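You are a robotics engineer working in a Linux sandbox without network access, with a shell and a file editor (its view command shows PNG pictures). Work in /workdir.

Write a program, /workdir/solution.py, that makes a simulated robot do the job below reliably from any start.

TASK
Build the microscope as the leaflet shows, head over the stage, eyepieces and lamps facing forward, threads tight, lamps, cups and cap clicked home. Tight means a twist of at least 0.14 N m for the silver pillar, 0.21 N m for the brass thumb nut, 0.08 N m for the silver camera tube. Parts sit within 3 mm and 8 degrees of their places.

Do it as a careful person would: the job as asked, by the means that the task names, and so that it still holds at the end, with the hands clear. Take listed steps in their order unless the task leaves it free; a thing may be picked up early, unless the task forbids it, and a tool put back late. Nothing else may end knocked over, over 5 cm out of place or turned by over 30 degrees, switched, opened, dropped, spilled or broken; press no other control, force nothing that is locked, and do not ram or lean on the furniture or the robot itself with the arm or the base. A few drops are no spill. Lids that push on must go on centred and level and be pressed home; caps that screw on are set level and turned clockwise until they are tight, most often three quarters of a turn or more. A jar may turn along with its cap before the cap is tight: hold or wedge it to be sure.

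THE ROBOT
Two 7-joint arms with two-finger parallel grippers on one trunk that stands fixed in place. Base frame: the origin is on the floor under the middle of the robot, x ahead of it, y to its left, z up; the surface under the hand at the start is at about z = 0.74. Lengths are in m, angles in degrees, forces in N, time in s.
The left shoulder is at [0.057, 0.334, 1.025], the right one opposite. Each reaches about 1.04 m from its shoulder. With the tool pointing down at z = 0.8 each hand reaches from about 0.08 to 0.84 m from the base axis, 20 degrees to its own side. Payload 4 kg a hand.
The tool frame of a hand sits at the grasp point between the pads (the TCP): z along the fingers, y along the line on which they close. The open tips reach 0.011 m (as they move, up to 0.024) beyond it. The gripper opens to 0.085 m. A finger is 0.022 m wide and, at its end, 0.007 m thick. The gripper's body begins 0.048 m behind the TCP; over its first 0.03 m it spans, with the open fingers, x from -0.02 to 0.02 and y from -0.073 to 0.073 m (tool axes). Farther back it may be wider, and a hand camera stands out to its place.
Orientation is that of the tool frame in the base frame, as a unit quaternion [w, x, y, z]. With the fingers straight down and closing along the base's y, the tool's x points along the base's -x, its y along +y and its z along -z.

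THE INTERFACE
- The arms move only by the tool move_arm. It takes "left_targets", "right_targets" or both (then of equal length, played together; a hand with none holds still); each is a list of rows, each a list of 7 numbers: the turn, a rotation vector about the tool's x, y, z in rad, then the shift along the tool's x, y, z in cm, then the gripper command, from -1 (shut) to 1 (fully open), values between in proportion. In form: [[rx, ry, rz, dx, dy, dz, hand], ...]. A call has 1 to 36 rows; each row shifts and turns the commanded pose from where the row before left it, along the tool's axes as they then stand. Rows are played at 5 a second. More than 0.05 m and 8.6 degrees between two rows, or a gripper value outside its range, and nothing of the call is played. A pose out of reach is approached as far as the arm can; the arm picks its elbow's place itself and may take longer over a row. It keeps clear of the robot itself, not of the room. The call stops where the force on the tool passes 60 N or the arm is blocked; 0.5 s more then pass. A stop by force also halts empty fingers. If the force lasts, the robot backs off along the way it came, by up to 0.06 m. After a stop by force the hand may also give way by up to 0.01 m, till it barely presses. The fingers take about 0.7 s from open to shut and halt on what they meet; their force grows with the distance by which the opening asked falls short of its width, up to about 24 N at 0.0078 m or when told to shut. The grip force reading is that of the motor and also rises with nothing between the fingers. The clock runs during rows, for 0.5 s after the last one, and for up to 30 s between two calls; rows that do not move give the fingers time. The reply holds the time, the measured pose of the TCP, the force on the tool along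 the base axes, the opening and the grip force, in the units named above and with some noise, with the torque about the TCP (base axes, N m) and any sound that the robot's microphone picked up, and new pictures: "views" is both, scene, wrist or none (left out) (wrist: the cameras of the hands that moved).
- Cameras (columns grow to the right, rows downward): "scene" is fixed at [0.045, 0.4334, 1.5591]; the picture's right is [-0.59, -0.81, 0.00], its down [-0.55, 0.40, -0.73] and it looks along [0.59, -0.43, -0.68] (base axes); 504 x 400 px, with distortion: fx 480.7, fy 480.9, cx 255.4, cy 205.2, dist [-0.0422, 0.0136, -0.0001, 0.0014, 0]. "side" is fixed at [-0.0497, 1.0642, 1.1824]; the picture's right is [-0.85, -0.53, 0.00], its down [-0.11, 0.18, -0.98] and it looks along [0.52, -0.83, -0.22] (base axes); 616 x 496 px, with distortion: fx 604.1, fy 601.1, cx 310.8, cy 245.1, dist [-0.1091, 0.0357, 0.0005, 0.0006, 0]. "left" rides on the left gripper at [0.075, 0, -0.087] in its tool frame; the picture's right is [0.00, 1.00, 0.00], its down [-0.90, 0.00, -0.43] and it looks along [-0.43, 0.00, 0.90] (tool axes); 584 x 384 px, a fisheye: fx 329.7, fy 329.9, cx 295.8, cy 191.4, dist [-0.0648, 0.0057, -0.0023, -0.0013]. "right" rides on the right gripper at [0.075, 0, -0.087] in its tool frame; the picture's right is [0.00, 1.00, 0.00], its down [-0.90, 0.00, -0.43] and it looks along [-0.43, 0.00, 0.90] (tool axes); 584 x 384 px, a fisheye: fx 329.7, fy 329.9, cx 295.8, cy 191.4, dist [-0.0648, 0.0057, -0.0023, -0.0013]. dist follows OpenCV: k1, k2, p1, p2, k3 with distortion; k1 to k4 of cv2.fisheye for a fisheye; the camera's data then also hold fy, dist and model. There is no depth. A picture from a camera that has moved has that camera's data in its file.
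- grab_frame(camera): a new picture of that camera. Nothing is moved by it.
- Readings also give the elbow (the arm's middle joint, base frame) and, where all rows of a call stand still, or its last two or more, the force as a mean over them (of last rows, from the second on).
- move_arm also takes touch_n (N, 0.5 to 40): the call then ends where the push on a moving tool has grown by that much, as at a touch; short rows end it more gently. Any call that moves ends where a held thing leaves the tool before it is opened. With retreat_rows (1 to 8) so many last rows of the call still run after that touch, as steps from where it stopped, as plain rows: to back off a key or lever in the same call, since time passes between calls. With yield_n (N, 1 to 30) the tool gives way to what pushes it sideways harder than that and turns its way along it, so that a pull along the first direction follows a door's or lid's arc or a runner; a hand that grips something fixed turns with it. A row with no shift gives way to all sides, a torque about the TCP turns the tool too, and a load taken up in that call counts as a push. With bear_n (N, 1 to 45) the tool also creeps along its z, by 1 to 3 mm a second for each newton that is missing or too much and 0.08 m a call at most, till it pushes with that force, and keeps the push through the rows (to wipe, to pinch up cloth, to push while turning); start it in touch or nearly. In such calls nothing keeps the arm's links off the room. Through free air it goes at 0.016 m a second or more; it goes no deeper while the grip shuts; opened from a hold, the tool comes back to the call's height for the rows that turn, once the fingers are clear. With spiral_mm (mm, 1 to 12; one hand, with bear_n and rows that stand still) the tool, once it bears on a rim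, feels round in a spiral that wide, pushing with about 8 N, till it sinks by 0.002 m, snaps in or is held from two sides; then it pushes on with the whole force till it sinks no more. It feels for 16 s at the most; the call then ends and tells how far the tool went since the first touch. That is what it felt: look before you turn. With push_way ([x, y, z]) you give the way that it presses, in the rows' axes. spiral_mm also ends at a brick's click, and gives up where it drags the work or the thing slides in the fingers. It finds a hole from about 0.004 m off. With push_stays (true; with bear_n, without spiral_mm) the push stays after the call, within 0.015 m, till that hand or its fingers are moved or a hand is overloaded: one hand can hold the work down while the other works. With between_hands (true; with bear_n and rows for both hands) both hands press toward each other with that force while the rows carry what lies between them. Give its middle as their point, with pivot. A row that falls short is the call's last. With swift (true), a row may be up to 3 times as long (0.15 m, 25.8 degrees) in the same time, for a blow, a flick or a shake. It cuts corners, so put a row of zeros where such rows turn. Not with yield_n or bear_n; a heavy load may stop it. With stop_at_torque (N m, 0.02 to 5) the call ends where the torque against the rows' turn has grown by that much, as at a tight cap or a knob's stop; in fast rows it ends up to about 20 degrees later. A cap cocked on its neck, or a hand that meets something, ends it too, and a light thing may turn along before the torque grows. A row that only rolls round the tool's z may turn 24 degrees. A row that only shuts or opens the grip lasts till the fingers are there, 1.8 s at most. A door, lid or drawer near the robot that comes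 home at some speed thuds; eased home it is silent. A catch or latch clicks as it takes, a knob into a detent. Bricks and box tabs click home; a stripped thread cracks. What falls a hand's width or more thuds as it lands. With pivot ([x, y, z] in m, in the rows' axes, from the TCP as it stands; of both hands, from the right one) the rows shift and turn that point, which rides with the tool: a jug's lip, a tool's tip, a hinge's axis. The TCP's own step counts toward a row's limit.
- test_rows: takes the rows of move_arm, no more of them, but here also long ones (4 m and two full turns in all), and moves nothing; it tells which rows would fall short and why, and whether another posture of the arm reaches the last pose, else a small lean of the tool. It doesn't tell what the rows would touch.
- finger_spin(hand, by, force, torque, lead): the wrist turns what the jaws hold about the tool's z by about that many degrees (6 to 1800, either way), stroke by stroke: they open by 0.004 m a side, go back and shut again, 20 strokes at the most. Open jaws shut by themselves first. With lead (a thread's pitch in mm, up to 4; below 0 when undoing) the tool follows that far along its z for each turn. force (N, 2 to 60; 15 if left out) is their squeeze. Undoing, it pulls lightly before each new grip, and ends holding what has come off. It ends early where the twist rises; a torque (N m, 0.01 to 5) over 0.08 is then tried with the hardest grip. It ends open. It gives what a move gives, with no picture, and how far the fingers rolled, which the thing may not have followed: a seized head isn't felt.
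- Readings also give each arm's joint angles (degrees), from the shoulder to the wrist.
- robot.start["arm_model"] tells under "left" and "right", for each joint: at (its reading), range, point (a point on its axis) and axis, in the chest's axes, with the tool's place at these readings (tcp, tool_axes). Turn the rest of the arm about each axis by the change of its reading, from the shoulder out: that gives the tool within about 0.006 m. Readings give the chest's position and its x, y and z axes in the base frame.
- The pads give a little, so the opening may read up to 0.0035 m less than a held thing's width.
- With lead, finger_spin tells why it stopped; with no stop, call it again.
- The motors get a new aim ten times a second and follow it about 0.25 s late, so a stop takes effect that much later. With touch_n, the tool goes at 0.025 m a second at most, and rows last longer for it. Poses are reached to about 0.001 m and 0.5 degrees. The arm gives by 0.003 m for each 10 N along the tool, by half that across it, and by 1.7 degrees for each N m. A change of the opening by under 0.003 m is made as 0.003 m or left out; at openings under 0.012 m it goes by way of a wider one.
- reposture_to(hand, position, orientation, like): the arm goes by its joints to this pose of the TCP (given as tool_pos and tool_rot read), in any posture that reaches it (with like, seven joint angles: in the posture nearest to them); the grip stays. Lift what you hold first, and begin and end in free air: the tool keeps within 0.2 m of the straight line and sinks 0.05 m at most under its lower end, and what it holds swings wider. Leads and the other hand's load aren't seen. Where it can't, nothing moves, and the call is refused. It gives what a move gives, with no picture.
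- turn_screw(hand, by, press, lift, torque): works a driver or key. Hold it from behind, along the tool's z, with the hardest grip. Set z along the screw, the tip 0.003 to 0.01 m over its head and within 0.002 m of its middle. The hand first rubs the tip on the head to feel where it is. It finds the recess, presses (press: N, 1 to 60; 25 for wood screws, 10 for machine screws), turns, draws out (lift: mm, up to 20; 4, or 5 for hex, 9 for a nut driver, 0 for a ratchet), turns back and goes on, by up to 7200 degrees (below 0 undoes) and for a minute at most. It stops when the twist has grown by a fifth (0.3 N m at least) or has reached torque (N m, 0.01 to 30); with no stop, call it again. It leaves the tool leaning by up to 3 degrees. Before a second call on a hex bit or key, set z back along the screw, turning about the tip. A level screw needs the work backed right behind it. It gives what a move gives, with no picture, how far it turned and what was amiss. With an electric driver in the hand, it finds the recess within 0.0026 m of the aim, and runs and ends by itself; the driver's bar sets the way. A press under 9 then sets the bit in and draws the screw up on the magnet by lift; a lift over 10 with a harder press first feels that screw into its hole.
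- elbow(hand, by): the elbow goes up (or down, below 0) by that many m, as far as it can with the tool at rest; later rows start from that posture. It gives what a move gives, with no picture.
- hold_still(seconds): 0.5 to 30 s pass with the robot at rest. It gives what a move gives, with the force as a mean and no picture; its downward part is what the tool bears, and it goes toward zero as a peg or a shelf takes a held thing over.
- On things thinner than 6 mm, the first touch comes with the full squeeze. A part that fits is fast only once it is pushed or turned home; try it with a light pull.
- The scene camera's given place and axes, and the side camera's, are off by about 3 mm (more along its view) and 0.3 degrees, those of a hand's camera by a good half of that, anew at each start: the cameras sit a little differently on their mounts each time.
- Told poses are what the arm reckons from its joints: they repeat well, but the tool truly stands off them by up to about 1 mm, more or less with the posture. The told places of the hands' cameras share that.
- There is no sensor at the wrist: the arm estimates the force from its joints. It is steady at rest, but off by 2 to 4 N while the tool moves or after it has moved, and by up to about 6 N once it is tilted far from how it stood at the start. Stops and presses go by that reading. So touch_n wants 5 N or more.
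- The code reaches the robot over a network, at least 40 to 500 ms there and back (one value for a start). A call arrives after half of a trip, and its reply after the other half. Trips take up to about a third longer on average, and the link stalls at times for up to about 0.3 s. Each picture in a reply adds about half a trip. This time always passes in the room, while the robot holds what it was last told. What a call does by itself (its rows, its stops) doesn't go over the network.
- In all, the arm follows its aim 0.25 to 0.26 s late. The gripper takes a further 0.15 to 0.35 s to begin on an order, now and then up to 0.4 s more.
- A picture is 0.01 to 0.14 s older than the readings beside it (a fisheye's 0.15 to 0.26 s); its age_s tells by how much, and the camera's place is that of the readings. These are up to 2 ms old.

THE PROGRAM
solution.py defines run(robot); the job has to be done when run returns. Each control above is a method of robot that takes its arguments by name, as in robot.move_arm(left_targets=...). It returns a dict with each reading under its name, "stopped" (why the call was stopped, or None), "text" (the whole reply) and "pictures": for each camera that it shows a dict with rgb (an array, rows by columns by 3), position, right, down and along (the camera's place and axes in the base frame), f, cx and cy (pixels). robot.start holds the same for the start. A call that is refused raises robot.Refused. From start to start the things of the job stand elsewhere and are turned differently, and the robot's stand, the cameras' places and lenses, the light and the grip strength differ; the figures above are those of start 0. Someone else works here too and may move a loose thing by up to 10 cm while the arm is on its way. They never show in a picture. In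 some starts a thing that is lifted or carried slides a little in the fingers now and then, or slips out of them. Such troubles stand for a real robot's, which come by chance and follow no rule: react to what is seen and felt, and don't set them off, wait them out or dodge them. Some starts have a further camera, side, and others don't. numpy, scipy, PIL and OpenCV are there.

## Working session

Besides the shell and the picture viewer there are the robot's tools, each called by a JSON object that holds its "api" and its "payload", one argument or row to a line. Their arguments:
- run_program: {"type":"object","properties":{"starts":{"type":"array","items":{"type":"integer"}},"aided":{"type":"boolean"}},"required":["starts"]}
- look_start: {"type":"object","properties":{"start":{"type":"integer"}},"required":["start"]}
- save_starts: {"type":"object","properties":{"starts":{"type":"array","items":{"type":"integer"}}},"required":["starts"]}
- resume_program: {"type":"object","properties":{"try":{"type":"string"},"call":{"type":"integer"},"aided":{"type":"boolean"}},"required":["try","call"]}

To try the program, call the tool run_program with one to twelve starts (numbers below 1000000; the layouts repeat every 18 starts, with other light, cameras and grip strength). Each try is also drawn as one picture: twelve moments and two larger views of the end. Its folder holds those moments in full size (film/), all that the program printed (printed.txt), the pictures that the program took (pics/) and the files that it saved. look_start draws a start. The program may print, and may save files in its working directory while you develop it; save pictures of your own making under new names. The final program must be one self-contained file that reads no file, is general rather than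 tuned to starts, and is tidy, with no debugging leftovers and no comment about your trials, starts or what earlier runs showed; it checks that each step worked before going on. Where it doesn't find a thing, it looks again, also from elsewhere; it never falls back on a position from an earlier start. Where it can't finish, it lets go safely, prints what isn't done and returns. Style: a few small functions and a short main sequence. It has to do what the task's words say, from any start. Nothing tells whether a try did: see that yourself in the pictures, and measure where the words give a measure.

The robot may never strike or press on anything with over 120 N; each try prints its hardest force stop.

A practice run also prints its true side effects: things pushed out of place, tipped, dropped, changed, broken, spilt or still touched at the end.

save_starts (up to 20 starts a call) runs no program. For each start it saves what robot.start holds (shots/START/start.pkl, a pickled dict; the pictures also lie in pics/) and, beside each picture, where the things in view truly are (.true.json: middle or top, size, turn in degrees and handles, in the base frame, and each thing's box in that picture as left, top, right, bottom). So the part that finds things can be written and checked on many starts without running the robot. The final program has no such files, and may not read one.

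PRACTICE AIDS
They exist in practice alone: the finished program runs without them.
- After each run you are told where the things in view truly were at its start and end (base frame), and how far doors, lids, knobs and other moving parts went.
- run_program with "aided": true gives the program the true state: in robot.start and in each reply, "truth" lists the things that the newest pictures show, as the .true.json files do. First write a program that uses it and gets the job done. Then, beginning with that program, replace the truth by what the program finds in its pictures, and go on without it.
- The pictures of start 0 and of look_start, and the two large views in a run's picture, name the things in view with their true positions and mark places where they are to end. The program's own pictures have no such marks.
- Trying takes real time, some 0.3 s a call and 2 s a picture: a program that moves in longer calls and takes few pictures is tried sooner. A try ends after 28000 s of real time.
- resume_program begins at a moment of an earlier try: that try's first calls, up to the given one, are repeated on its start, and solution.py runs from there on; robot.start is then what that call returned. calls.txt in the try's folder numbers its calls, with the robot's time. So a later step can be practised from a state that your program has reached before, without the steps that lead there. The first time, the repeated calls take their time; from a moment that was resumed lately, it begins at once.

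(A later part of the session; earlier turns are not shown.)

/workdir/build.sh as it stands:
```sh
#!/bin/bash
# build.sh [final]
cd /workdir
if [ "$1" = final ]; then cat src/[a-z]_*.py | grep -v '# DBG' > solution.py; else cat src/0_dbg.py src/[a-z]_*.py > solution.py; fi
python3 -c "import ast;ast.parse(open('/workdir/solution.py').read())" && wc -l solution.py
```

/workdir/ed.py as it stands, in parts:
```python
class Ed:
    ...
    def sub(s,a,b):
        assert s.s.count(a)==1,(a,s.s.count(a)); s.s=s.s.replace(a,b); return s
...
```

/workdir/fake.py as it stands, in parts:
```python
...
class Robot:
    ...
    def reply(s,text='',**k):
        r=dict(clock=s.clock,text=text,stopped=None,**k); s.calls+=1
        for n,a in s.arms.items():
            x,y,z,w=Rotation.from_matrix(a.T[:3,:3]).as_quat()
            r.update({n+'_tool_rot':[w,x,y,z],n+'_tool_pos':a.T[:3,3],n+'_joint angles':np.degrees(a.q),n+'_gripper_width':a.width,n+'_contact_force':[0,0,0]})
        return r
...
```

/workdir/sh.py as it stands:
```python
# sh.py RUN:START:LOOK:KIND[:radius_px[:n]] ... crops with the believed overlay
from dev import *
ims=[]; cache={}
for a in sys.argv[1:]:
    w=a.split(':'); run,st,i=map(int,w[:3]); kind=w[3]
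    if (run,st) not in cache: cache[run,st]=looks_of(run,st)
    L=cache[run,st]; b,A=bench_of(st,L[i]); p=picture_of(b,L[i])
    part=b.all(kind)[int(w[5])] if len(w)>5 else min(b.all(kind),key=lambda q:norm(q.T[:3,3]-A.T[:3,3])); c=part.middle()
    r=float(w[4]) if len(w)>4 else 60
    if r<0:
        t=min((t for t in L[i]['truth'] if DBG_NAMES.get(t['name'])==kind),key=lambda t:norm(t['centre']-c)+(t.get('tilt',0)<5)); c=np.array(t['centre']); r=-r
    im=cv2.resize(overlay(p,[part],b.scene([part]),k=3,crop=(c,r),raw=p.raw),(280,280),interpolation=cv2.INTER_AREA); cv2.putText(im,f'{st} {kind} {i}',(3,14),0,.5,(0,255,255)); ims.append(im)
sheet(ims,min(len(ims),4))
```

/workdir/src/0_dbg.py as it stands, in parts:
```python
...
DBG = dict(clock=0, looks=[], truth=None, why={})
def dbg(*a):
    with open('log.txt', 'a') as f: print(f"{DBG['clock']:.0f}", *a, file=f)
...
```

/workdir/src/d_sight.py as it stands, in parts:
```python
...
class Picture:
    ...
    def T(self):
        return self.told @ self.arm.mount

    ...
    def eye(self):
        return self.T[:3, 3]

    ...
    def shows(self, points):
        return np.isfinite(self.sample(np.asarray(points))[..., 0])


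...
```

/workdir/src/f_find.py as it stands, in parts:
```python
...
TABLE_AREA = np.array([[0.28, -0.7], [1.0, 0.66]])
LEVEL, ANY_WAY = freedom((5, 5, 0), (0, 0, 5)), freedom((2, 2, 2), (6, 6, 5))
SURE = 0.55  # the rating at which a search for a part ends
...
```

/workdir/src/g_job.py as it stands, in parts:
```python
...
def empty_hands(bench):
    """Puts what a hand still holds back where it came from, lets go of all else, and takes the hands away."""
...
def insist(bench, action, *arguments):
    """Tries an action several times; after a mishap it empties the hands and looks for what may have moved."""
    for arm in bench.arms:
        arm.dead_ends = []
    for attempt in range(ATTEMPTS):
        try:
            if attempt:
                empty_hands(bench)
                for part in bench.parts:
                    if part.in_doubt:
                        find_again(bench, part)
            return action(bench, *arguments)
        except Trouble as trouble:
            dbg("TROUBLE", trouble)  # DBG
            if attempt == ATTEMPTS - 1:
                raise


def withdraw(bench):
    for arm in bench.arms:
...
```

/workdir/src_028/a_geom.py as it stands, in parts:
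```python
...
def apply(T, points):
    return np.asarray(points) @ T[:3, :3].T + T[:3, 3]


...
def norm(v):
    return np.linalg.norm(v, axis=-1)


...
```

```bash
cd /workdir && export OMP_NUM_THREADS=1 OPENBLAS_NUM_THREADS=1; sed -n 36,72p runs/028_start123/log.txt | grep -v TRUTH | cut -c1-150; python3 sh.py 28:123:24:tube:70 28:123:27:tube:90 28:123:28:tube:90 28:123:29:tube:90
```

```text
210   plan tube left cost 1.6 tilt 30 z [ 0.48 -0.13 -0.87] x [ 0.84 -0.22  0.5 ]
228    sight[22] tube 0.35 0.35 : 0.7 -0.5 0.0 | 0.0 0.0 -0.0
231    sight[23] tube 0.34 0.33 : -0.3 0.3 0.0 | 0.0 0.0 -0.0
241    grasp w 28.9 of 29.0 F [-2.5  0.8  0.8]
241 DROP tube after rows 7
243    to [ 480. -140.  740.] tilt 0
247 TROUBLE a part slipped out of the left hand
258 find_again tube [0.827 0.353 0.74 ] (wall 436 cpu 70)
283    guess[26] tube 0.96 [828. 354. 740.] tilt 0 (0.43 414/615 0.05)
334    found[29] tube 0.83 [829. 355. 740.] tilt 0 (0.46 457/990 0.05)
334 set aside tube
334   plan tube left cost 1.7 tilt 30 z [ 0.48 -0.13 -0.87] x [ 0.84 -0.22  0.5 ]
358    sight[30] tube 0.35 0.35 : -0.5 0.6 -0.0 | -0.0 0.0 0.1
361    sight[31] tube 0.17 0.00 : -0.0 0.1 -0.0 | -0.0 0.0 0.1
361 find_again tube [0.829 0.354 0.74 ] (wall 565 cpu 97)
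389    guess[34] tube 0.89 [837. 286. 740.] tilt 0 (0.46 361/587 -0.00)
422    way l risk 1.12 legs [7, 11, 8, 2] hand 17/16@28/16 link 30/30@0/30 strain 0.4
451    found[37] tube 0.77 [837. 284. 740.] tilt 0 (0.45 462/1002 -0.00)
451   plan tube left cost 2.2 tilt 30 z [ 0.25 -0.43 -0.87] x [ 0.43 -0.75  0.5 ]
481    sight[38] tube 0.38 0.38 : -0.3 -0.0 0.0 | 0.0 0.0 -0.0
481    way l risk 1.05 legs [1, 7, 8, 1] hand 30/24@17/24 link 30/30@0/30 strain 0.5
500    sight[39] tube 0.36 0.36 : -0.8 0.0 0.0 | 0.0 0.0 -0.0
509    grasp w 30.0 of 29.0 F [0.7 2.2 0.5]
511    to [ 400. -100.  740.] tilt 0
545    sight[40] tube 0.41 0.41 : 1.7 1.0 0.0 | 0.0 0.0 0.0
545 STEP plate (wall 763 cpu 146)
545   plan plate right cost 1.1 tilt 0 z [-0. -0. -1.] x [ 0.85  0.53 -0.  ]
559    sight[41] plate 0.60 0.55 : -0.3 0.1 0.0 | 0.0 0.0 -0.0
562    sight[42] plate 0.56 0.56 : 0.3 0.1 0.0 | 0.0 0.0 0.0
572    grasp w 57.7 of 58.0 F [0.9 2.2 3. ]
583    sight[43] base 0.79 0.79 : -0.3 -0.3 0.0 | 0.0 0.0 -0.0
592    short 0.9 -0.2 0.1 0.9 | -0.2 0.1 -0.4
594    sight[44] plate 0.67 0.51 : -0.3 0.1 0.0 | 0.0 0.0 -0.1
594    plate [0.515 0.08  0.762] -74 tilt 0 [0.58]
594   seated 0.0 -0.0 0.0 | 0.0 0.0 104.9
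594 STEP clip (wall 802 cpu 148)
```

View /workdir/v/a.png

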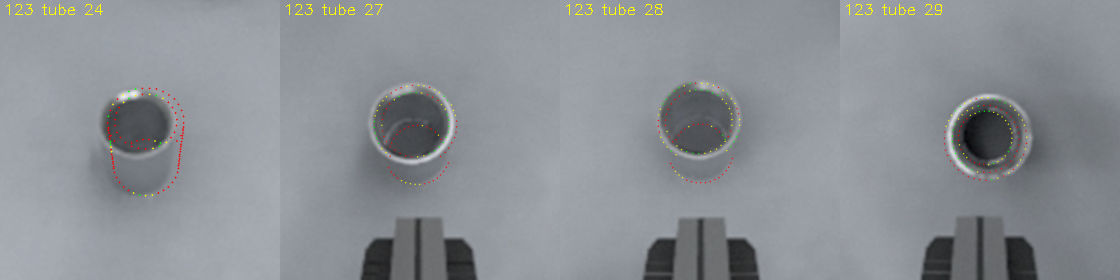

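```bash
cd /workdir && ./build.sh final && awk 'length>120{print FILENAME":"FNR": "$0}' src/[a-z]_*.py | grep -v '# DBG'; python3 -m pyflakes solution.py 2>&1 | head; grep -n 'DBG\|dbg' solution.py
```

```text
1941 solution.py
src/c_arm.py:73:         self.clicks += sum(row.startswith("heard") and ("snap" in row or "click" in row) for row in reply["text"].split("\n"))
src/d_sight.py:22:         flat = cv2.fisheye.undistortPoints((self.grid.reshape(-1, 1, 2) - self.centre) / self.focus, np.eye(3), self.dist)
src/f_find.py:19:         for x, y, tilt in ((0.45, 0.4, 0), (0.53, 0.4, 15), (0.7, 0.4, 25), (0.7, 0.13, 25), (0.53, 0.13, 15), (0.45, 0.13, 0)):
src/f_find.py:56:         near = sorted((p for p in pictures if p.shows(apply(T, outline)).mean() > 0.12), key=lambda p: norm(p.eye - T[:3, 3]))
python3.13: No module named pyflakes
```

```bash
cd /workdir && python3 - <<'E'
from ed import Ed
with Ed('c_arm.py') as e:
    e.sub('''        self.clicks += sum(row.startswith("heard") and ("snap" in row or "click" in row) for row in reply["text"].split("\\n"))
''','''        sounds = [row for row in reply["text"].split("\\n") if row.startswith("heard")]
        self.clicks += sum("snap" in sound or "click" in sound for sound in sounds)
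''')
with Ed('d_sight.py') as e:
    e.sub('''        flat = cv2.fisheye.undistortPoints((self.grid.reshape(-1, 1, 2) - self.centre) / self.focus, np.eye(3), self.dist)
''','''        bent = (self.grid.reshape(-1, 1, 2) - self.centre) / self.focus
        flat = cv2.fisheye.undistortPoints(bent, np.eye(3), self.dist)
''')
with Ed('f_find.py') as e:
    e.sub('''        for x, y, tilt in ((0.45, 0.4, 0), (0.53, 0.4, 15), (0.7, 0.4, 25), (0.7, 0.13, 25), (0.53, 0.13, 15), (0.45, 0.13, 0)):
''','''        for x, y, tilt in VIEWPOINTS:
''')
    e.sub('''LEVEL, ANY_WAY =''','''VIEWPOINTS = [(0.45, 0.4, 0), (0.53, 0.4, 15), (0.7, 0.4, 25), (0.7, 0.13, 25), (0.53, 0.13, 15), (0.45, 0.13, 0)]
LEVEL, ANY_WAY =''')
    e.sub('''        near = sorted((p for p in pictures if p.shows(apply(T, outline)).mean() > 0.12), key=lambda p: norm(p.eye - T[:3, 3]))
''','''        near = [picture for picture in pictures if picture.shows(apply(T, outline)).mean() > 0.12]
        near.sort(key=lambda picture: norm(picture.eye - T[:3, 3]))
''')
with Ed('g_job.py') as e:
    e.sub('''        except Trouble as trouble:
            dbg("TROUBLE", trouble)  # DBG
''','''        except (Trouble, ValueError):
            dbg("TROUBLE", sys.exc_info()[1] if sys.exc_info()[0] is Trouble else traceback.format_exc())  # DBG
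''')
    e.sub('''    except Trouble as trouble:
        print(f"Stopped, because {trouble}. Not done: {', '.join(to_do)}.")
        with contextlib.suppress(Trouble):
            empty_hands(bench)
    except Exception:  # DBG
        dbg(traceback.format_exc()); print(traceback.format_exc()[-100:])  # DBG
''','''    except Exception as trouble:
        dbg(traceback.format_exc()[-1500:])  # DBG
        print(f"Stopped: {trouble}. Not done: {', '.join(to_do)}.")
        with contextlib.suppress(Trouble):
            empty_hands(bench)
''')
E
./build.sh && cat sm.py && rm -rf src_029 && cp -r src src_029 && python3 fake.py 3 | cut -c1-300
```

```text
2041 solution.py
import sys,glob,re
# sm.py RUN [starts] : anomalies only
run=int(sys.argv[1]); dirs=[f'runs/{run:03d}_start{s}' for s in sys.argv[2:]] or sorted(glob.glob(f'runs/{run:03d}_start*'))
def num(s): return [float(x) for x in re.findall(r'-?\d+\.?\d*',s)]
for d in dirs:
    print('==',d.split('start')[1]); step=''; out=[]; nfind=0
    for l in open(d+'/log.txt'):
        l=re.sub(r'\(wall.*','',l)
        l=re.sub(r'\s+',' ',l.strip()).replace('[ ','[').replace(' ]',']').replace('-0.0','0').replace(' 0.0 ',' 0 '); t,_,r=l.partition(' ')
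        if r.startswith('STEP'): step=r[5:].split(' (')[0]; continue
        keep=r.startswith(('TROUBLE','SLID','find_again','set aside','DONE','DROP','RESCUE','LOST','SURVEYED','draw near','aligned','head ')) and not r.startswith('head [') or 'Error' in l
        if r.startswith('TRUTH'): keep=True; r=r[5:]
        if r.startswith('!') and 'hardest' not in r[:14] and 'since the first' not in r and 'snap' not in r and 'touch' not in r and 'torque asked' not in r and 'spiral' not in r and 'bore on' not in r and 'felt' not in r: keep=True
        if r.startswith('way') and num(r)[0]>1.6: keep=True
        if r.startswith(('seated','tight')):
            v=num(r); keep=max(abs(v[0]),abs(v[1]))>1.5 or (abs(v[2])>2.2 and not(r.startswith('seated') and step in('pillar','nut','tube')))
        if r.startswith('sight'):
            v=num(r.split(']')[1]); keep=v[1]<0.2 or v[0]<0.3; r=r.split(' :')[0]
        if nfind and re.match(r'[a-z ]+ \[.*tilt',r): keep=True
        nfind+=r.startswith('find_again')
        if keep:
            s=f'{step}: {r[:110]}'
            if out and out[-1][1]==s: out[-1][2]+=1
            else: out.append([t,s,1])
    for t,s,n in out[:int(__import__("os").environ.get("N",28))]: print(t,s,f'x{n}'*(n>1))
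== 3 clock 1768 calls 571 cpu 52 | : set aside tube | The microscope is built.
```

{"api": "run_program", "payload": {
  "starts": [129,130,131,132,133,134,135,136,137,138,139,140],
  "aided": false
}}

```text
start 129: the program ran to its end; ended at 2026 s after 1015 calls; force stops 0; side effects: none; picture: runs/029_start129/film.png
truly, at the start (base frame, m): microscope base middle [0.608, 0.005, 0.761], turned -94.0 degrees; black stage plate middle [0.666, -0.176, 0.759], turned -90.0 degrees; stage clip middle [0.741, -0.161, 0.768], turned -90.0 degrees; stage clip middle [0.741, -0.211, 0.768], turned -90.0 degrees; blue spacer sleeve middle [0.87, 0.197, 0.787], turned -118.0 degrees; red thrust ring middle [0.666, -0.251, 0.758], turned -90.0 degrees; focus arm middle [0.57, 0.198, 0.765], turned -89.0 degrees; steel washer middle [0.666, -0.321, 0.757], turned -90.0 degrees; microscope head middle [0.465, 0.313, 0.818], turned -114.0 degrees; green eyepiece camera middle [0.454, -0.406, 0.766], turned -113.0 degrees; eyepiece middle [0.585, -0.507, 0.765], turned -40.0 degrees; eyepiece middle [0.496, -0.28, 0.765], turned -111.0 degrees; spot lamp middle [0.751, -0.271, 0.805], turned -90.0 degrees; spot lamp middle [0.751, -0.331, 0.805], turned -90.0 degrees; silver pillar middle [0.731, 0.182, 0.837], turned -74.0 degrees; brass thumb nut middle [0.761, -0.477, 0.747], turned -7.0 degrees
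truly, at the end (base frame, m): microscope base middle [0.545, 0.01, 0.761], turned -93.0 degrees; black stage plate middle [0.506, 0.011, 0.765], turned 12.0 degrees; stage clip middle [0.534, 0.03, 0.766], turned -92.0 degrees; stage clip middle [0.532, -0.009, 0.766], turned -96.0 degrees; blue spacer sleeve middle [0.621, 0.006, 0.817], turned 180.0 degrees; red thrust ring middle [0.621, 0.006, 0.867], turned -61.0 degrees; focus arm middle [0.557, 0.01, 0.893], turned -94.0 degrees; steel washer middle [0.62, 0.005, 0.92], turned -70.0 degrees; microscope head middle [0.498, 0.014, 0.918], turned -94.0 degrees; green eyepiece camera middle [0.517, 0.013, 1.012], turned 94.0 degrees; eyepiece middle [0.466, -0.016, 0.991], turned -125.0 degrees; eyepiece middle [0.47, 0.048, 0.991], turned -58.0 degrees; spot lamp middle [0.539, 0.077, 0.804], turned -97.0 degrees; spot lamp middle [0.532, -0.056, 0.804], turned -93.0 degrees; silver pillar middle [0.62, 0.006, 0.859], turned -88.0 degrees; brass thumb nut middle [0.62, 0.006, 0.928], turned -124.0 degrees
The microscope is built.

start 130: the program ran to its end; ended at 2138 s after 997 calls; force stops 0; side effects: none; picture: runs/029_start130/film.png
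truly, at the start (base frame, m): microscope base middle [0.652, -0.017, 0.761], turned -90.0 degrees; black stage plate middle [0.656, -0.196, 0.759], turned -88.0 degrees; stage clip middle [0.73, -0.178, 0.768], turned -88.0 degrees; stage clip middle [0.732, -0.228, 0.768], turned -88.0 degrees; blue spacer sleeve middle [0.644, 0.299, 0.787], turned 62.0 degrees; red thrust ring middle [0.658, -0.271, 0.758], turned -88.0 degrees; focus arm middle [0.871, 0.307, 0.765], turned 109.0 degrees; steel washer middle [0.661, -0.341, 0.757], turned -88.0 degrees; microscope head middle [0.536, 0.276, 0.818], turned 37.0 degrees; green eyepiece camera middle [0.712, -0.462, 0.766], turned 110.0 degrees; eyepiece middle [0.54, -0.209, 0.765], turned -130.0 degrees; eyepiece middle [0.5, -0.398, 0.765], turned -84.0 degrees; spot lamp middle [0.744, -0.288, 0.805], turned -88.0 degrees; spot lamp middle [0.746, -0.347, 0.805], turned -88.0 degrees; silver pillar middle [0.733, 0.177, 0.837], turned -88.0 degrees; brass thumb nut middle [0.46, -0.208, 0.747], turned -73.0 degrees
truly, at the end (base frame, m): microscope base middle [0.558, -0.017, 0.761], turned -94.0 degrees; black stage plate middle [0.519, -0.014, 0.765], turned 11.0 degrees; stage clip middle [0.548, 0.004, 0.766], turned -94.0 degrees; stage clip middle [0.545, -0.036, 0.766], turned -94.0 degrees; blue spacer sleeve middle [0.633, -0.022, 0.817], turned 57.0 degrees; red thrust ring middle [0.633, -0.021, 0.867], turned -79.0 degrees; focus arm middle [0.57, -0.017, 0.893], turned -94.0 degrees; steel washer middle [0.633, -0.022, 0.92], turned -85.0 degrees; microscope head middle [0.51, -0.013, 0.918], turned -94.0 degrees; green eyepiece camera middle [0.529, -0.014, 1.012], turned -149.0 degrees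; eyepiece middle [0.483, 0.021, 0.991], turned -77.0 degrees; eyepiece middle [0.478, -0.043, 0.991], turned -160.0 degrees; spot lamp middle [0.552, 0.05, 0.804], turned -95.0 degrees; spot lamp middle [0.544, -0.082, 0.804], turned -95.0 degrees; silver pillar middle [0.633, -0.021, 0.859], turned -106.0 degrees; brass thumb nut middle [0.633, -0.021, 0.928], turned 78.0 degrees
The microscope is built.

start 131: the program ran to its end; ended at 3442 s after 1519 calls; force stops 0; side effects: none; picture: runs/029_start131/film.png
truly, at the start (base frame, m): microscope base middle [0.598, 0.088, 0.761], turned -84.0 degrees; black stage plate middle [0.66, -0.069, 0.759], turned -91.0 degrees; stage clip middle [0.735, -0.056, 0.768], turned -91.0 degrees; stage clip middle [0.734, -0.106, 0.768], turned -91.0 degrees; blue spacer sleeve middle [0.784, 0.332, 0.787], turned 82.0 degrees; red thrust ring middle [0.658, -0.144, 0.758], turned -91.0 degrees; focus arm middle [0.626, 0.25, 0.765], turned -97.0 degrees; steel washer middle [0.656, -0.214, 0.757], turned -91.0 degrees; microscope head middle [0.444, 0.285, 0.818], turned 117.0 degrees; green eyepiece camera middle [0.397, -0.246, 0.766], turned -112.0 degrees; eyepiece middle [0.547, -0.227, 0.765], turned -8.0 degrees; eyepiece middle [0.356, 0.017, 0.765], turned -149.0 degrees; spot lamp middle [0.742, -0.166, 0.805], turned -91.0 degrees; spot lamp middle [0.741, -0.226, 0.805], turned -91.0 degrees; silver pillar middle [0.784, 0.23, 0.837], turned -95.0 degrees; brass thumb nut middle [0.614, -0.315, 0.747], turned 84.0 degrees
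truly, at the end (base frame, m): microscope base middle [0.556, 0.087, 0.761], turned -83.0 degrees; black stage plate middle [0.517, 0.082, 0.765], turned -8.0 degrees; stage clip middle [0.542, 0.105, 0.766], turned -82.0 degrees; stage clip middle [0.547, 0.065, 0.766], turned -83.0 degrees; blue spacer sleeve middle [0.631, 0.097, 0.817], turned 11.0 degrees; red thrust ring middle [0.631, 0.096, 0.867], turned -133.0 degrees; focus arm middle [0.568, 0.088, 0.893], turned -83.0 degrees; steel washer middle [0.631, 0.096, 0.92], turned -149.0 degrees; microscope head middle [0.509, 0.081, 0.918], turned -83.0 degrees; green eyepiece camera middle [0.528, 0.084, 1.012], turned 166.0 degrees; eyepiece middle [0.483, 0.046, 0.991], turned 51.0 degrees; eyepiece middle [0.475, 0.11, 0.991], turned -135.0 degrees; spot lamp middle [0.538, 0.151, 0.804], turned -84.0 degrees; spot lamp middle [0.555, 0.02, 0.804], turned -84.0 degrees; silver pillar middle [0.631, 0.096, 0.859], turned -147.0 degrees; brass thumb nut middle [0.631, 0.096, 0.928], turned -141.0 degrees
The microscope is built.

start 132: the program ran to its end; ended at 2582 s after 1152 calls; force stops 0; side effects: none; picture: runs/029_start132/film.png
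truly, at the start (base frame, m): microscope base middle [0.567, -0.135, 0.761], turned 92.0 degrees; black stage plate middle [0.653, -0.287, 0.759], turned -90.0 degrees; stage clip middle [0.728, -0.271, 0.768], turned -90.0 degrees; stage clip middle [0.729, -0.321, 0.768], turned -90.0 degrees; blue spacer sleeve middle [0.429, 0.108, 0.787], turned -137.0 degrees; red thrust ring middle [0.654, -0.362, 0.758], turned -90.0 degrees; focus arm middle [0.577, 0.021, 0.765], turned -96.0 degrees; steel washer middle [0.654, -0.432, 0.757], turned -90.0 degrees; microscope head middle [0.643, 0.167, 0.818], turned -157.0 degrees; green eyepiece camera middle [0.74, -0.529, 0.766], turned -39.0 degrees; eyepiece middle [0.416, -0.288, 0.765], turned 59.0 degrees; eyepiece middle [0.464, -0.356, 0.765], turned -146.0 degrees; spot lamp middle [0.739, -0.381, 0.805], turned -90.0 degrees; spot lamp middle [0.739, -0.441, 0.805], turned -90.0 degrees; silver pillar middle [0.738, -0.041, 0.837], turned -84.0 degrees; brass thumb nut middle [0.8, -0.134, 0.747], turned -179.0 degrees
truly, at the end (base frame, m): microscope base middle [0.553, -0.137, 0.761], turned 92.0 degrees; black stage plate middle [0.593, -0.135, 0.765], turned -28.0 degrees; stage clip middle [0.566, -0.156, 0.766], turned 92.0 degrees; stage clip middle [0.565, -0.116, 0.766], turned 93.0 degrees; blue spacer sleeve middle [0.478, -0.14, 0.817], turned -176.0 degrees; red thrust ring middle [0.478, -0.14, 0.867], turned -61.0 degrees; focus arm middle [0.541, -0.147, 0.894], turned -97.0 degrees; steel washer middle [0.478, -0.14, 0.92], turned -38.0 degrees; microscope head middle [0.528, 0.222, 0.818], turned 93.0 degrees; green eyepiece camera middle [0.74, -0.529, 0.766], turned -39.0 degrees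; eyepiece middle [0.416, -0.288, 0.765], turned 59.0 degrees; eyepiece middle [0.464, -0.356, 0.765], turned -146.0 degrees; spot lamp middle [0.566, -0.202, 0.804], turned 94.0 degrees; spot lamp middle [0.561, -0.071, 0.804], turned 91.0 degrees; silver pillar middle [0.478, -0.14, 0.859], turned 9.0 degrees; brass thumb nut middle [0.478, -0.14, 0.928], turned 114.0 degrees
Stopped: the fingers did not close on the head as they should. Not done: fitting the head, fitting the tube, fitting the camera, fitting the eyepiece, fitting the eyepiece, fitting the cup, fitting the cup, the last check.

start 133: the program ran to its end; ended at 2536 s after 991 calls; force stops 0; side effects: none; picture: runs/029_start133/film.png
truly, at the start (base frame, m): microscope base middle [0.635, -0.13, 0.761], turned -92.0 degrees; black stage plate middle [0.666, -0.295, 0.759], turned -84.0 degrees; stage clip middle [0.739, -0.272, 0.768], turned -84.0 degrees; stage clip middle [0.745, -0.322, 0.768], turned -84.0 degrees; blue spacer sleeve middle [0.697, 0.149, 0.787], turned 5.0 degrees; red thrust ring middle [0.674, -0.37, 0.758], turned -84.0 degrees; focus arm middle [0.562, 0.032, 0.765], turned -90.0 degrees; steel washer middle [0.682, -0.439, 0.757], turned -84.0 degrees; microscope head middle [0.563, 0.167, 0.818], turned 104.0 degrees; green eyepiece camera middle [0.528, -0.411, 0.766], turned -99.0 degrees; eyepiece middle [0.519, -0.257, 0.765], turned -167.0 degrees; eyepiece middle [0.368, -0.451, 0.765], turned 151.0 degrees; spot lamp middle [0.761, -0.38, 0.805], turned -84.0 degrees; spot lamp middle [0.768, -0.44, 0.805], turned -84.0 degrees; silver pillar middle [0.784, 0.073, 0.837], turned -82.0 degrees; brass thumb nut middle [0.791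, -0.101, 0.747], turned 3.0 degrees
truly, at the end (base frame, m): microscope base middle [0.602, -0.129, 0.761], turned -93.0 degrees; black stage plate middle [0.562, -0.127, 0.765], turned -18.0 degrees; stage clip middle [0.591, -0.109, 0.766], turned -93.0 degrees; stage clip middle [0.589, -0.149, 0.766], turned -92.0 degrees; blue spacer sleeve middle [0.677, -0.133, 0.817], turned 0.0 degrees; red thrust ring middle [0.677, -0.133, 0.867], turned -80.0 degrees; focus arm middle [0.613, -0.131, 0.893], turned -93.0 degrees; steel washer middle [0.677, -0.134, 0.92], turned -82.0 degrees; microscope head middle [0.554, -0.128, 0.918], turned -93.0 degrees; green eyepiece camera middle [0.573, -0.129, 1.012], turned 63.0 degrees; eyepiece middle [0.526, -0.094, 0.991], turned -121.0 degrees; eyepiece middle [0.522, -0.158, 0.991], turned 128.0 degrees; spot lamp middle [0.595, -0.063, 0.804], turned -94.0 degrees; spot lamp middle [0.588, -0.195, 0.804], turned -93.0 degrees; silver pillar middle [0.676, -0.133, 0.859], turned -99.0 degrees; brass thumb nut middle [0.676, -0.133, 0.928], turned 161.0 degrees
The microscope is built.

start 134: the program ran to its end; ended at 1880 s after 833 calls; force stops 0; side effects: none; picture: runs/029_start134/film.png
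truly, at the start (base frame, m): microscope base middle [0.555, -0.113, 0.761], turned -81.0 degrees; black stage plate middle [0.663, -0.29, 0.759], turned -90.0 degrees; stage clip middle [0.738, -0.275, 0.768], turned -90.0 degrees; stage clip middle [0.738, -0.325, 0.768], turned -90.0 degrees; blue spacer sleeve middle [0.715, 0.283, 0.787], turned -164.0 degrees; red thrust ring middle [0.663, -0.365, 0.758], turned -90.0 degrees; focus arm middle [0.642, 0.055, 0.765], turned 89.0 degrees; steel washer middle [0.663, -0.435, 0.757], turned -90.0 degrees; microscope head middle [0.531, 0.172, 0.818], turned 70.0 degrees; green eyepiece camera middle [0.563, -0.45, 0.766], turned -161.0 degrees; eyepiece middle [0.655, -0.523, 0.765], turned 155.0 degrees; eyepiece middle [0.813, -0.346, 0.765], turned -10.0 degrees; spot lamp middle [0.748, -0.385, 0.805], turned -90.0 degrees; spot lamp middle [0.748, -0.445, 0.805], turned -90.0 degrees; silver pillar middle [0.787, 0.063, 0.837], turned -82.0 degrees; brass thumb nut middle [0.761, -0.152, 0.747], turned 49.0 degrees
truly, at the end (base frame, m): microscope base middle [0.556, -0.113, 0.761], turned -81.0 degrees; black stage plate middle [0.516, -0.119, 0.765], turned -6.0 degrees; stage clip middle [0.541, -0.095, 0.766], turned -81.0 degrees; stage clip middle [0.547, -0.135, 0.766], turned -82.0 degrees; blue spacer sleeve middle [0.63, -0.102, 0.817], turned -127.0 degrees; red thrust ring middle [0.63, -0.102, 0.867], turned -67.0 degrees; focus arm middle [0.567, -0.111, 0.893], turned -82.0 degrees; steel washer middle [0.63, -0.101, 0.92], turned -41.0 degrees; microscope head middle [0.508, -0.119, 0.918], turned -82.0 degrees; green eyepiece camera middle [0.526, -0.117, 1.012], turned -94.0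 degrees; eyepiece middle [0.473, -0.092, 0.991], turned 34.0 degrees; eyepiece middle [0.482, -0.155, 0.991], turned 129.0 degrees; spot lamp middle [0.536, -0.049, 0.804], turned -83.0 degrees; spot lamp middle [0.556, -0.179, 0.804], turned -83.0 degrees; silver pillar middle [0.63, -0.102, 0.859], turned -117.0 degrees; brass thumb nut middle [0.63, -0.102, 0.928], turned -135.0 degrees
The microscope is built.

start 135: the program ran to its end; ended at 1945 s after 849 calls; force stops 0; side effects: none; picture: runs/029_start135/film.png
truly, at the start (base frame, m): microscope base middle [0.475, -0.039, 0.761], turned -95.0 degrees; black stage plate middle [0.658, -0.205, 0.759], turned -90.0 degrees; stage clip middle [0.733, -0.19, 0.768], turned -90.0 degrees; stage clip middle [0.733, -0.24, 0.768], turned -90.0 degrees; blue spacer sleeve middle [0.756, -0.005, 0.787], turned -141.0 degrees; red thrust ring middle [0.658, -0.28, 0.758], turned -90.0 degrees; focus arm middle [0.543, 0.183, 0.765], turned 34.0 degrees; steel washer middle [0.658, -0.35, 0.757], turned -90.0 degrees; microscope head middle [0.558, 0.391, 0.818], turned 26.0 degrees; green eyepiece camera middle [0.56, -0.322, 0.766], turned 58.0 degrees; eyepiece middle [0.543, -0.179, 0.765], turned -91.0 degrees; eyepiece middle [0.929, -0.3, 0.765], turned 45.0 degrees; spot lamp middle [0.743, -0.3, 0.805], turned -90.0 degrees; spot lamp middle [0.743, -0.36, 0.805], turned -90.0 degrees; silver pillar middle [0.697, 0.185, 0.837], turned -94.0 degrees; brass thumb nut middle [0.461, -0.418, 0.747], turned 111.0 degrees
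truly, at the end (base frame, m): microscope base middle [0.475, -0.039, 0.761], turned -95.0 degrees; black stage plate middle [0.436, -0.036, 0.765], turned 26.0 degrees; stage clip middle [0.465, -0.019, 0.766], turned -95.0 degrees; stage clip middle [0.462, -0.058, 0.766], turned -95.0 degrees; blue spacer sleeve middle [0.55, -0.045, 0.817], turned -163.0 degrees; red thrust ring middle [0.55, -0.046, 0.867], turned -67.0 degrees; focus arm middle [0.487, -0.04, 0.893], turned -95.0 degrees; steel washer middle [0.55, -0.046, 0.92], turned -40.0 degrees; microscope head middle [0.428, -0.035, 0.918], turned -95.0 degrees; green eyepiece camera middle [0.447, -0.037, 1.012], turned 113.0 degrees; eyepiece middle [0.401, 0.0, 0.991], turned -39.0 degrees; eyepiece middle [0.395, -0.064, 0.991], turned -165.0 degrees; spot lamp middle [0.471, 0.028, 0.804], turned -95.0 degrees; spot lamp middle [0.46, -0.104, 0.804], turned -95.0 degrees; silver pillar middle [0.55, -0.045, 0.859], turned -143.0 degrees; brass thumb nut middle [0.55, -0.045, 0.928], turned 26.0 degrees
The microscope is built.

start 136: the program ran to its end; ended at 2327 s after 1125 calls; force stops 0; side effects: none; picture: runs/029_start136/film.png
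truly, at the start (base frame, m): microscope base middle [0.611, 0.042, 0.761], turned -87.0 degrees; black stage plate middle [0.607, -0.152, 0.759], turned -90.0 degrees; stage clip middle [0.682, -0.137, 0.768], turned -90.0 degrees; stage clip middle [0.682, -0.187, 0.768], turned -90.0 degrees; blue spacer sleeve middle [0.788, 0.115, 0.787], turned 71.0 degrees; red thrust ring middle [0.607, -0.227, 0.758], turned -90.0 degrees; focus arm middle [0.598, 0.224, 0.765], turned -91.0 degrees; steel washer middle [0.607, -0.297, 0.757], turned -90.0 degrees; microscope head middle [0.425, 0.252, 0.818], turned 173.0 degrees; green eyepiece camera middle [0.647, -0.409, 0.766], turned 21.0 degrees; eyepiece middle [0.889, -0.279, 0.765], turned 20.0 degrees; eyepiece middle [0.764, -0.39, 0.765], turned -171.0 degrees; spot lamp middle [0.692, -0.247, 0.805], turned -90.0 degrees; spot lamp middle [0.692, -0.307, 0.805], turned -90.0 degrees; silver pillar middle [0.741, 0.186, 0.837], turned -87.0 degrees; brass thumb nut middle [0.786, -0.053, 0.747], turned -38.0 degrees
truly, at the end (base frame, m): microscope base middle [0.568, 0.041, 0.761], turned -86.0 degrees; black stage plate middle [0.527, 0.038, 0.765], turned -57.0 degrees; stage clip middle [0.554, 0.06, 0.766], turned -84.0 degrees; stage clip middle [0.558, 0.02, 0.766], turned -86.0 degrees; blue spacer sleeve middle [0.642, 0.047, 0.817], turned 59.0 degrees; red thrust ring middle [0.643, 0.047, 0.867], turned 180.0 degrees; focus arm middle [0.579, 0.042, 0.893], turned -86.0 degrees; steel washer middle [0.643, 0.047, 0.92], turned -168.0 degrees; microscope head middle [0.52, 0.038, 0.918], turned -86.0 degrees; green eyepiece camera middle [0.539, 0.04, 1.012], turned 160.0 degrees; eyepiece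 middle [0.493, 0.004, 0.991], turned 138.0 degrees; eyepiece middle [0.488, 0.068, 0.991], turned -23.0 degrees; spot lamp middle [0.553, 0.106, 0.804], turned -87.0 degrees; spot lamp middle [0.563, -0.025, 0.804], turned -87.0 degrees; silver pillar middle [0.643, 0.047, 0.859], turned -127.0 degrees; brass thumb nut middle [0.642, 0.047, 0.928], turned 152.0 degrees
The microscope is built.

start 137: the program ran to its end; ended at 1790 s after 821 calls; force stops 0; side effects: none; picture: runs/029_start137/film.png
truly, at the start (base frame, m): microscope base middle [0.625, -0.059, 0.761], turned -90.0 degrees; black stage plate middle [0.61, -0.245, 0.759], turned -78.0 degrees; stage clip middle [0.68, -0.214, 0.768], turned -78.0 degrees; stage clip middle [0.691, -0.263, 0.768], turned -78.0 degrees; blue spacer sleeve middle [0.872, 0.155, 0.787], turned -105.0 degrees; red thrust ring middle [0.625, -0.318, 0.758], turned -78.0 degrees; focus arm middle [0.53, 0.123, 0.765], turned -88.0 degrees; steel washer middle [0.64, -0.387, 0.757], turned -78.0 degrees; microscope head middle [0.633, 0.23, 0.818], turned 0.0 degrees; green eyepiece camera middle [0.94, -0.39, 0.766], turned -33.0 degrees; eyepiece middle [0.76, -0.477, 0.765], turned 129.0 degrees; eyepiece middle [0.488, -0.287, 0.765], turned 148.0 degrees; spot lamp middle [0.713, -0.32, 0.805], turned -78.0 degrees; spot lamp middle [0.725, -0.379, 0.805], turned -78.0 degrees; silver pillar middle [0.777, 0.142, 0.837], turned -75.0 degrees; brass thumb nut middle [0.452, -0.449, 0.747], turned 162.0 degrees
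truly, at the end (base frame, m): microscope base middle [0.571, -0.06, 0.761], turned -92.0 degrees; black stage plate middle [0.531, -0.059, 0.765], turned -1.0 degrees; stage clip middle [0.559, -0.04, 0.766], turned -92.0 degrees; stage clip middle [0.559, -0.08, 0.766], turned -92.0 degrees; blue spacer sleeve middle [0.646, -0.062, 0.817], turned -123.0 degrees; red thrust ring middle [0.646, -0.062, 0.867], turned -64.0 degrees; focus arm middle [0.583, -0.06, 0.893], turned -92.0 degrees; steel washer middle [0.646, -0.062, 0.92], turned -52.0 degrees; microscope head middle [0.523, -0.057, 0.918], turned -92.0 degrees; green eyepiece camera middle [0.543, -0.058, 1.012], turned 41.0 degrees; eyepiece middle [0.492, -0.088, 0.991], turned -58.0 degrees; eyepiece middle [0.494, -0.025, 0.991], turned -149.0 degrees; spot lamp middle [0.563, 0.007, 0.804], turned -95.0 degrees; spot lamp middle [0.559, -0.125, 0.804], turned -93.0 degrees; silver pillar middle [0.646, -0.062, 0.859], turned -121.0 degrees; brass thumb nut middle [0.646, -0.062, 0.928], turned 46.0 degrees
The microscope is built.

start 138: the program ran to its end; ended at 1878 s after 881 calls; force stops 0; side effects: none; picture: runs/029_start138/film.png
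truly, at the start (base frame, m): microscope base middle [0.592, -0.094, 0.761], turned -87.0 degrees; black stage plate middle [0.658, -0.252, 0.759], turned -90.0 degrees; stage clip middle [0.734, -0.237, 0.768], turned -90.0 degrees; stage clip middle [0.734, -0.287, 0.768], turned -90.0 degrees; blue spacer sleeve middle [0.703, 0.176, 0.787], turned -121.0 degrees; red thrust ring middle [0.658, -0.327, 0.758], turned -90.0 degrees; focus arm middle [0.61, 0.055, 0.765], turned -90.0 degrees; steel washer middle [0.658, -0.397, 0.757], turned -90.0 degrees; microscope head middle [0.828, 0.128, 0.818], turned 8.0 degrees; green eyepiece camera middle [0.835, -0.501, 0.766], turned -112.0 degrees; eyepiece middle [0.678, -0.492, 0.765], turned -110.0 degrees; eyepiece middle [0.573, -0.587, 0.765], turned -142.0 degrees; spot lamp middle [0.743, -0.347, 0.805], turned -90.0 degrees; spot lamp middle [0.743, -0.407, 0.805], turned -90.0 degrees; silver pillar middle [0.772, 0.0, 0.837], turned -100.0 degrees; brass thumb nut middle [0.469, -0.248, 0.747], turned 134.0 degrees
truly, at the end (base frame, m): microscope base middle [0.583, -0.096, 0.761], turned -88.0 degrees; black stage plate middle [0.543, -0.097, 0.765], turned -13.0 degrees; stage clip middle [0.57, -0.077, 0.766], turned -87.0 degrees; stage clip middle [0.572, -0.117, 0.766], turned -87.0 degrees; blue spacer sleeve middle [0.657, -0.093, 0.817], turned -120.0 degrees; red thrust ring middle [0.657, -0.093, 0.867], turned -90.0 degrees; focus arm middle [0.594, -0.095, 0.893], turned -88.0 degrees; steel washer middle [0.658, -0.093, 0.92], turned -76.0 degrees; microscope head middle [0.535, -0.097, 0.918], turned -87.0 degrees; green eyepiece camera middle [0.554, -0.096, 1.012], turned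 -4.0 degrees; eyepiece middle [0.503, -0.067, 0.991], turned 88.0 degrees; eyepiece middle [0.506, -0.131, 0.991], turned 111.0 degrees; spot lamp middle [0.57, -0.03, 0.804], turned -88.0 degrees; spot lamp middle [0.575, -0.162, 0.804], turned -87.0 degrees; silver pillar middle [0.657, -0.093, 0.859], turned -51.0 degrees; brass thumb nut middle [0.657, -0.093, 0.928], turned -32.0 degrees
The microscope is built.

start 139: the program ran to its end; ended at 2612 s after 1127 calls; force stops 0; side effects: none; picture: runs/029_start139/film.png
truly, at the start (base frame, m): microscope base middle [0.624, 0.064, 0.761], turned -91.0 degrees; black stage plate middle [0.589, -0.144, 0.759], turned -90.0 degrees; stage clip middle [0.664, -0.13, 0.768], turned -90.0 degrees; stage clip middle [0.664, -0.18, 0.768], turned -90.0 degrees; blue spacer sleeve middle [0.854, 0.396, 0.787], turned 44.0 degrees; red thrust ring middle [0.588, -0.219, 0.758], turned -90.0 degrees; focus arm middle [0.579, 0.314, 0.765], turned -123.0 degrees; steel washer middle [0.587, -0.289, 0.757], turned -90.0 degrees; microscope head middle [0.654, 0.503, 0.818], turned -53.0 degrees; green eyepiece camera middle [0.374, 0.015, 0.766], turned -25.0 degrees; eyepiece middle [0.484, 0.198, 0.765], turned -9.0 degrees; eyepiece middle [0.342, -0.133, 0.765], turned -60.0 degrees; spot lamp middle [0.673, -0.24, 0.805], turned -90.0 degrees; spot lamp middle [0.672, -0.3, 0.805], turned -90.0 degrees; silver pillar middle [0.748, 0.217, 0.837], turned -120.0 degrees; brass thumb nut middle [0.87, -0.246, 0.747], turned -132.0 degrees
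truly, at the end (base frame, m): microscope base middle [0.558, 0.015, 0.761], turned -86.0 degrees; black stage plate middle [0.518, 0.013, 0.765], turned -12.0 degrees; stage clip middle [0.544, 0.035, 0.766], turned -90.0 degrees; stage clip middle [0.547, -0.005, 0.766], turned -88.0 degrees; blue spacer sleeve middle [0.632, 0.019, 0.817], turned 9.0 degrees; red thrust ring middle [0.632, 0.019, 0.867], turned -171.0 degrees; focus arm middle [0.569, 0.015, 0.893], turned -86.0 degrees; steel washer middle [0.633, 0.019, 0.92], turned -151.0 degrees; microscope head middle [0.51, 0.011, 0.918], turned -86.0 degrees; green eyepiece camera middle [0.529, 0.013, 1.012], turned -66.0 degrees; eyepiece middle [0.478, 0.041, 0.991], turned 60.0 degrees; eyepiece middle [0.482, -0.022, 0.991], turned -62.0 degrees; spot lamp middle [0.543, 0.08, 0.804], turned -86.0 degrees; spot lamp middle [0.552, -0.051, 0.804], turned -90.0 degrees; silver pillar middle [0.632, 0.02, 0.859], turned -161.0 degrees; brass thumb nut middle [0.632, 0.02, 0.928], turned 114.0 degrees
The microscope is built.

start 140: the program ran to its end; ended at 1914 s after 875 calls; force stops 0; side effects: none; picture: runs/029_start140/film.png
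truly, at the start (base frame, m): microscope base middle [0.577, 0.1, 0.761], turned -93.0 degrees; black stage plate middle [0.617, -0.096, 0.759], turned -81.0 degrees; stage clip middle [0.689, -0.07, 0.768], turned -81.0 degrees; stage clip middle [0.697, -0.119, 0.768], turned -81.0 degrees; blue spacer sleeve middle [0.677, 0.312, 0.787], turned -171.0 degrees; red thrust ring middle [0.628, -0.17, 0.758], turned -81.0 degrees; focus arm middle [0.554, 0.26, 0.765], turned -91.0 degrees; steel washer middle [0.639, -0.24, 0.757], turned -81.0 degrees; microscope head middle [0.651, 0.424, 0.818], turned -51.0 degrees; green eyepiece camera middle [0.529, -0.225, 0.766], turned 24.0 degrees; eyepiece middle [0.607, -0.345, 0.765], turned -108.0 degrees; eyepiece middle [0.761, -0.363, 0.765], turned 21.0 degrees; spot lamp middle [0.715, -0.177, 0.805], turned -81.0 degrees; spot lamp middle [0.724, -0.237, 0.805], turned -81.0 degrees; silver pillar middle [0.752, 0.242, 0.837], turned -86.0 degrees; brass thumb nut middle [0.796, 0.157, 0.747], turned -82.0 degrees
truly, at the end (base frame, m): microscope base middle [0.538, 0.102, 0.761], turned -92.0 degrees; black stage plate middle [0.498, 0.103, 0.765], turned -4.0 degrees; stage clip middle [0.527, 0.122, 0.766], turned -93.0 degrees; stage clip middle [0.525, 0.083, 0.766], turned -93.0 degrees; blue spacer sleeve middle [0.613, 0.099, 0.817], turned 50.0 degrees; red thrust ring middle [0.613, 0.099, 0.867], turned -153.0 degrees; focus arm middle [0.549, 0.102, 0.893], turned -93.0 degrees; steel washer middle [0.612, 0.099, 0.92], turned 83.0 degrees; microscope head middle [0.49, 0.105, 0.918], turned -93.0 degrees; green eyepiece camera middle [0.509, 0.104, 1.012], turned -8.0 degrees; eyepiece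 middle [0.458, 0.074, 0.991], turned -25.0 degrees; eyepiece middle [0.462, 0.139, 0.991], turned 168.0 degrees; spot lamp middle [0.53, 0.169, 0.804], turned -94.0 degrees; spot lamp middle [0.525, 0.037, 0.804], turned -93.0 degrees; silver pillar middle [0.613, 0.099, 0.859], turned -147.0 degrees; brass thumb nut middle [0.613, 0.099, 0.928], turned 65.0 degrees
The microscope is built.
```

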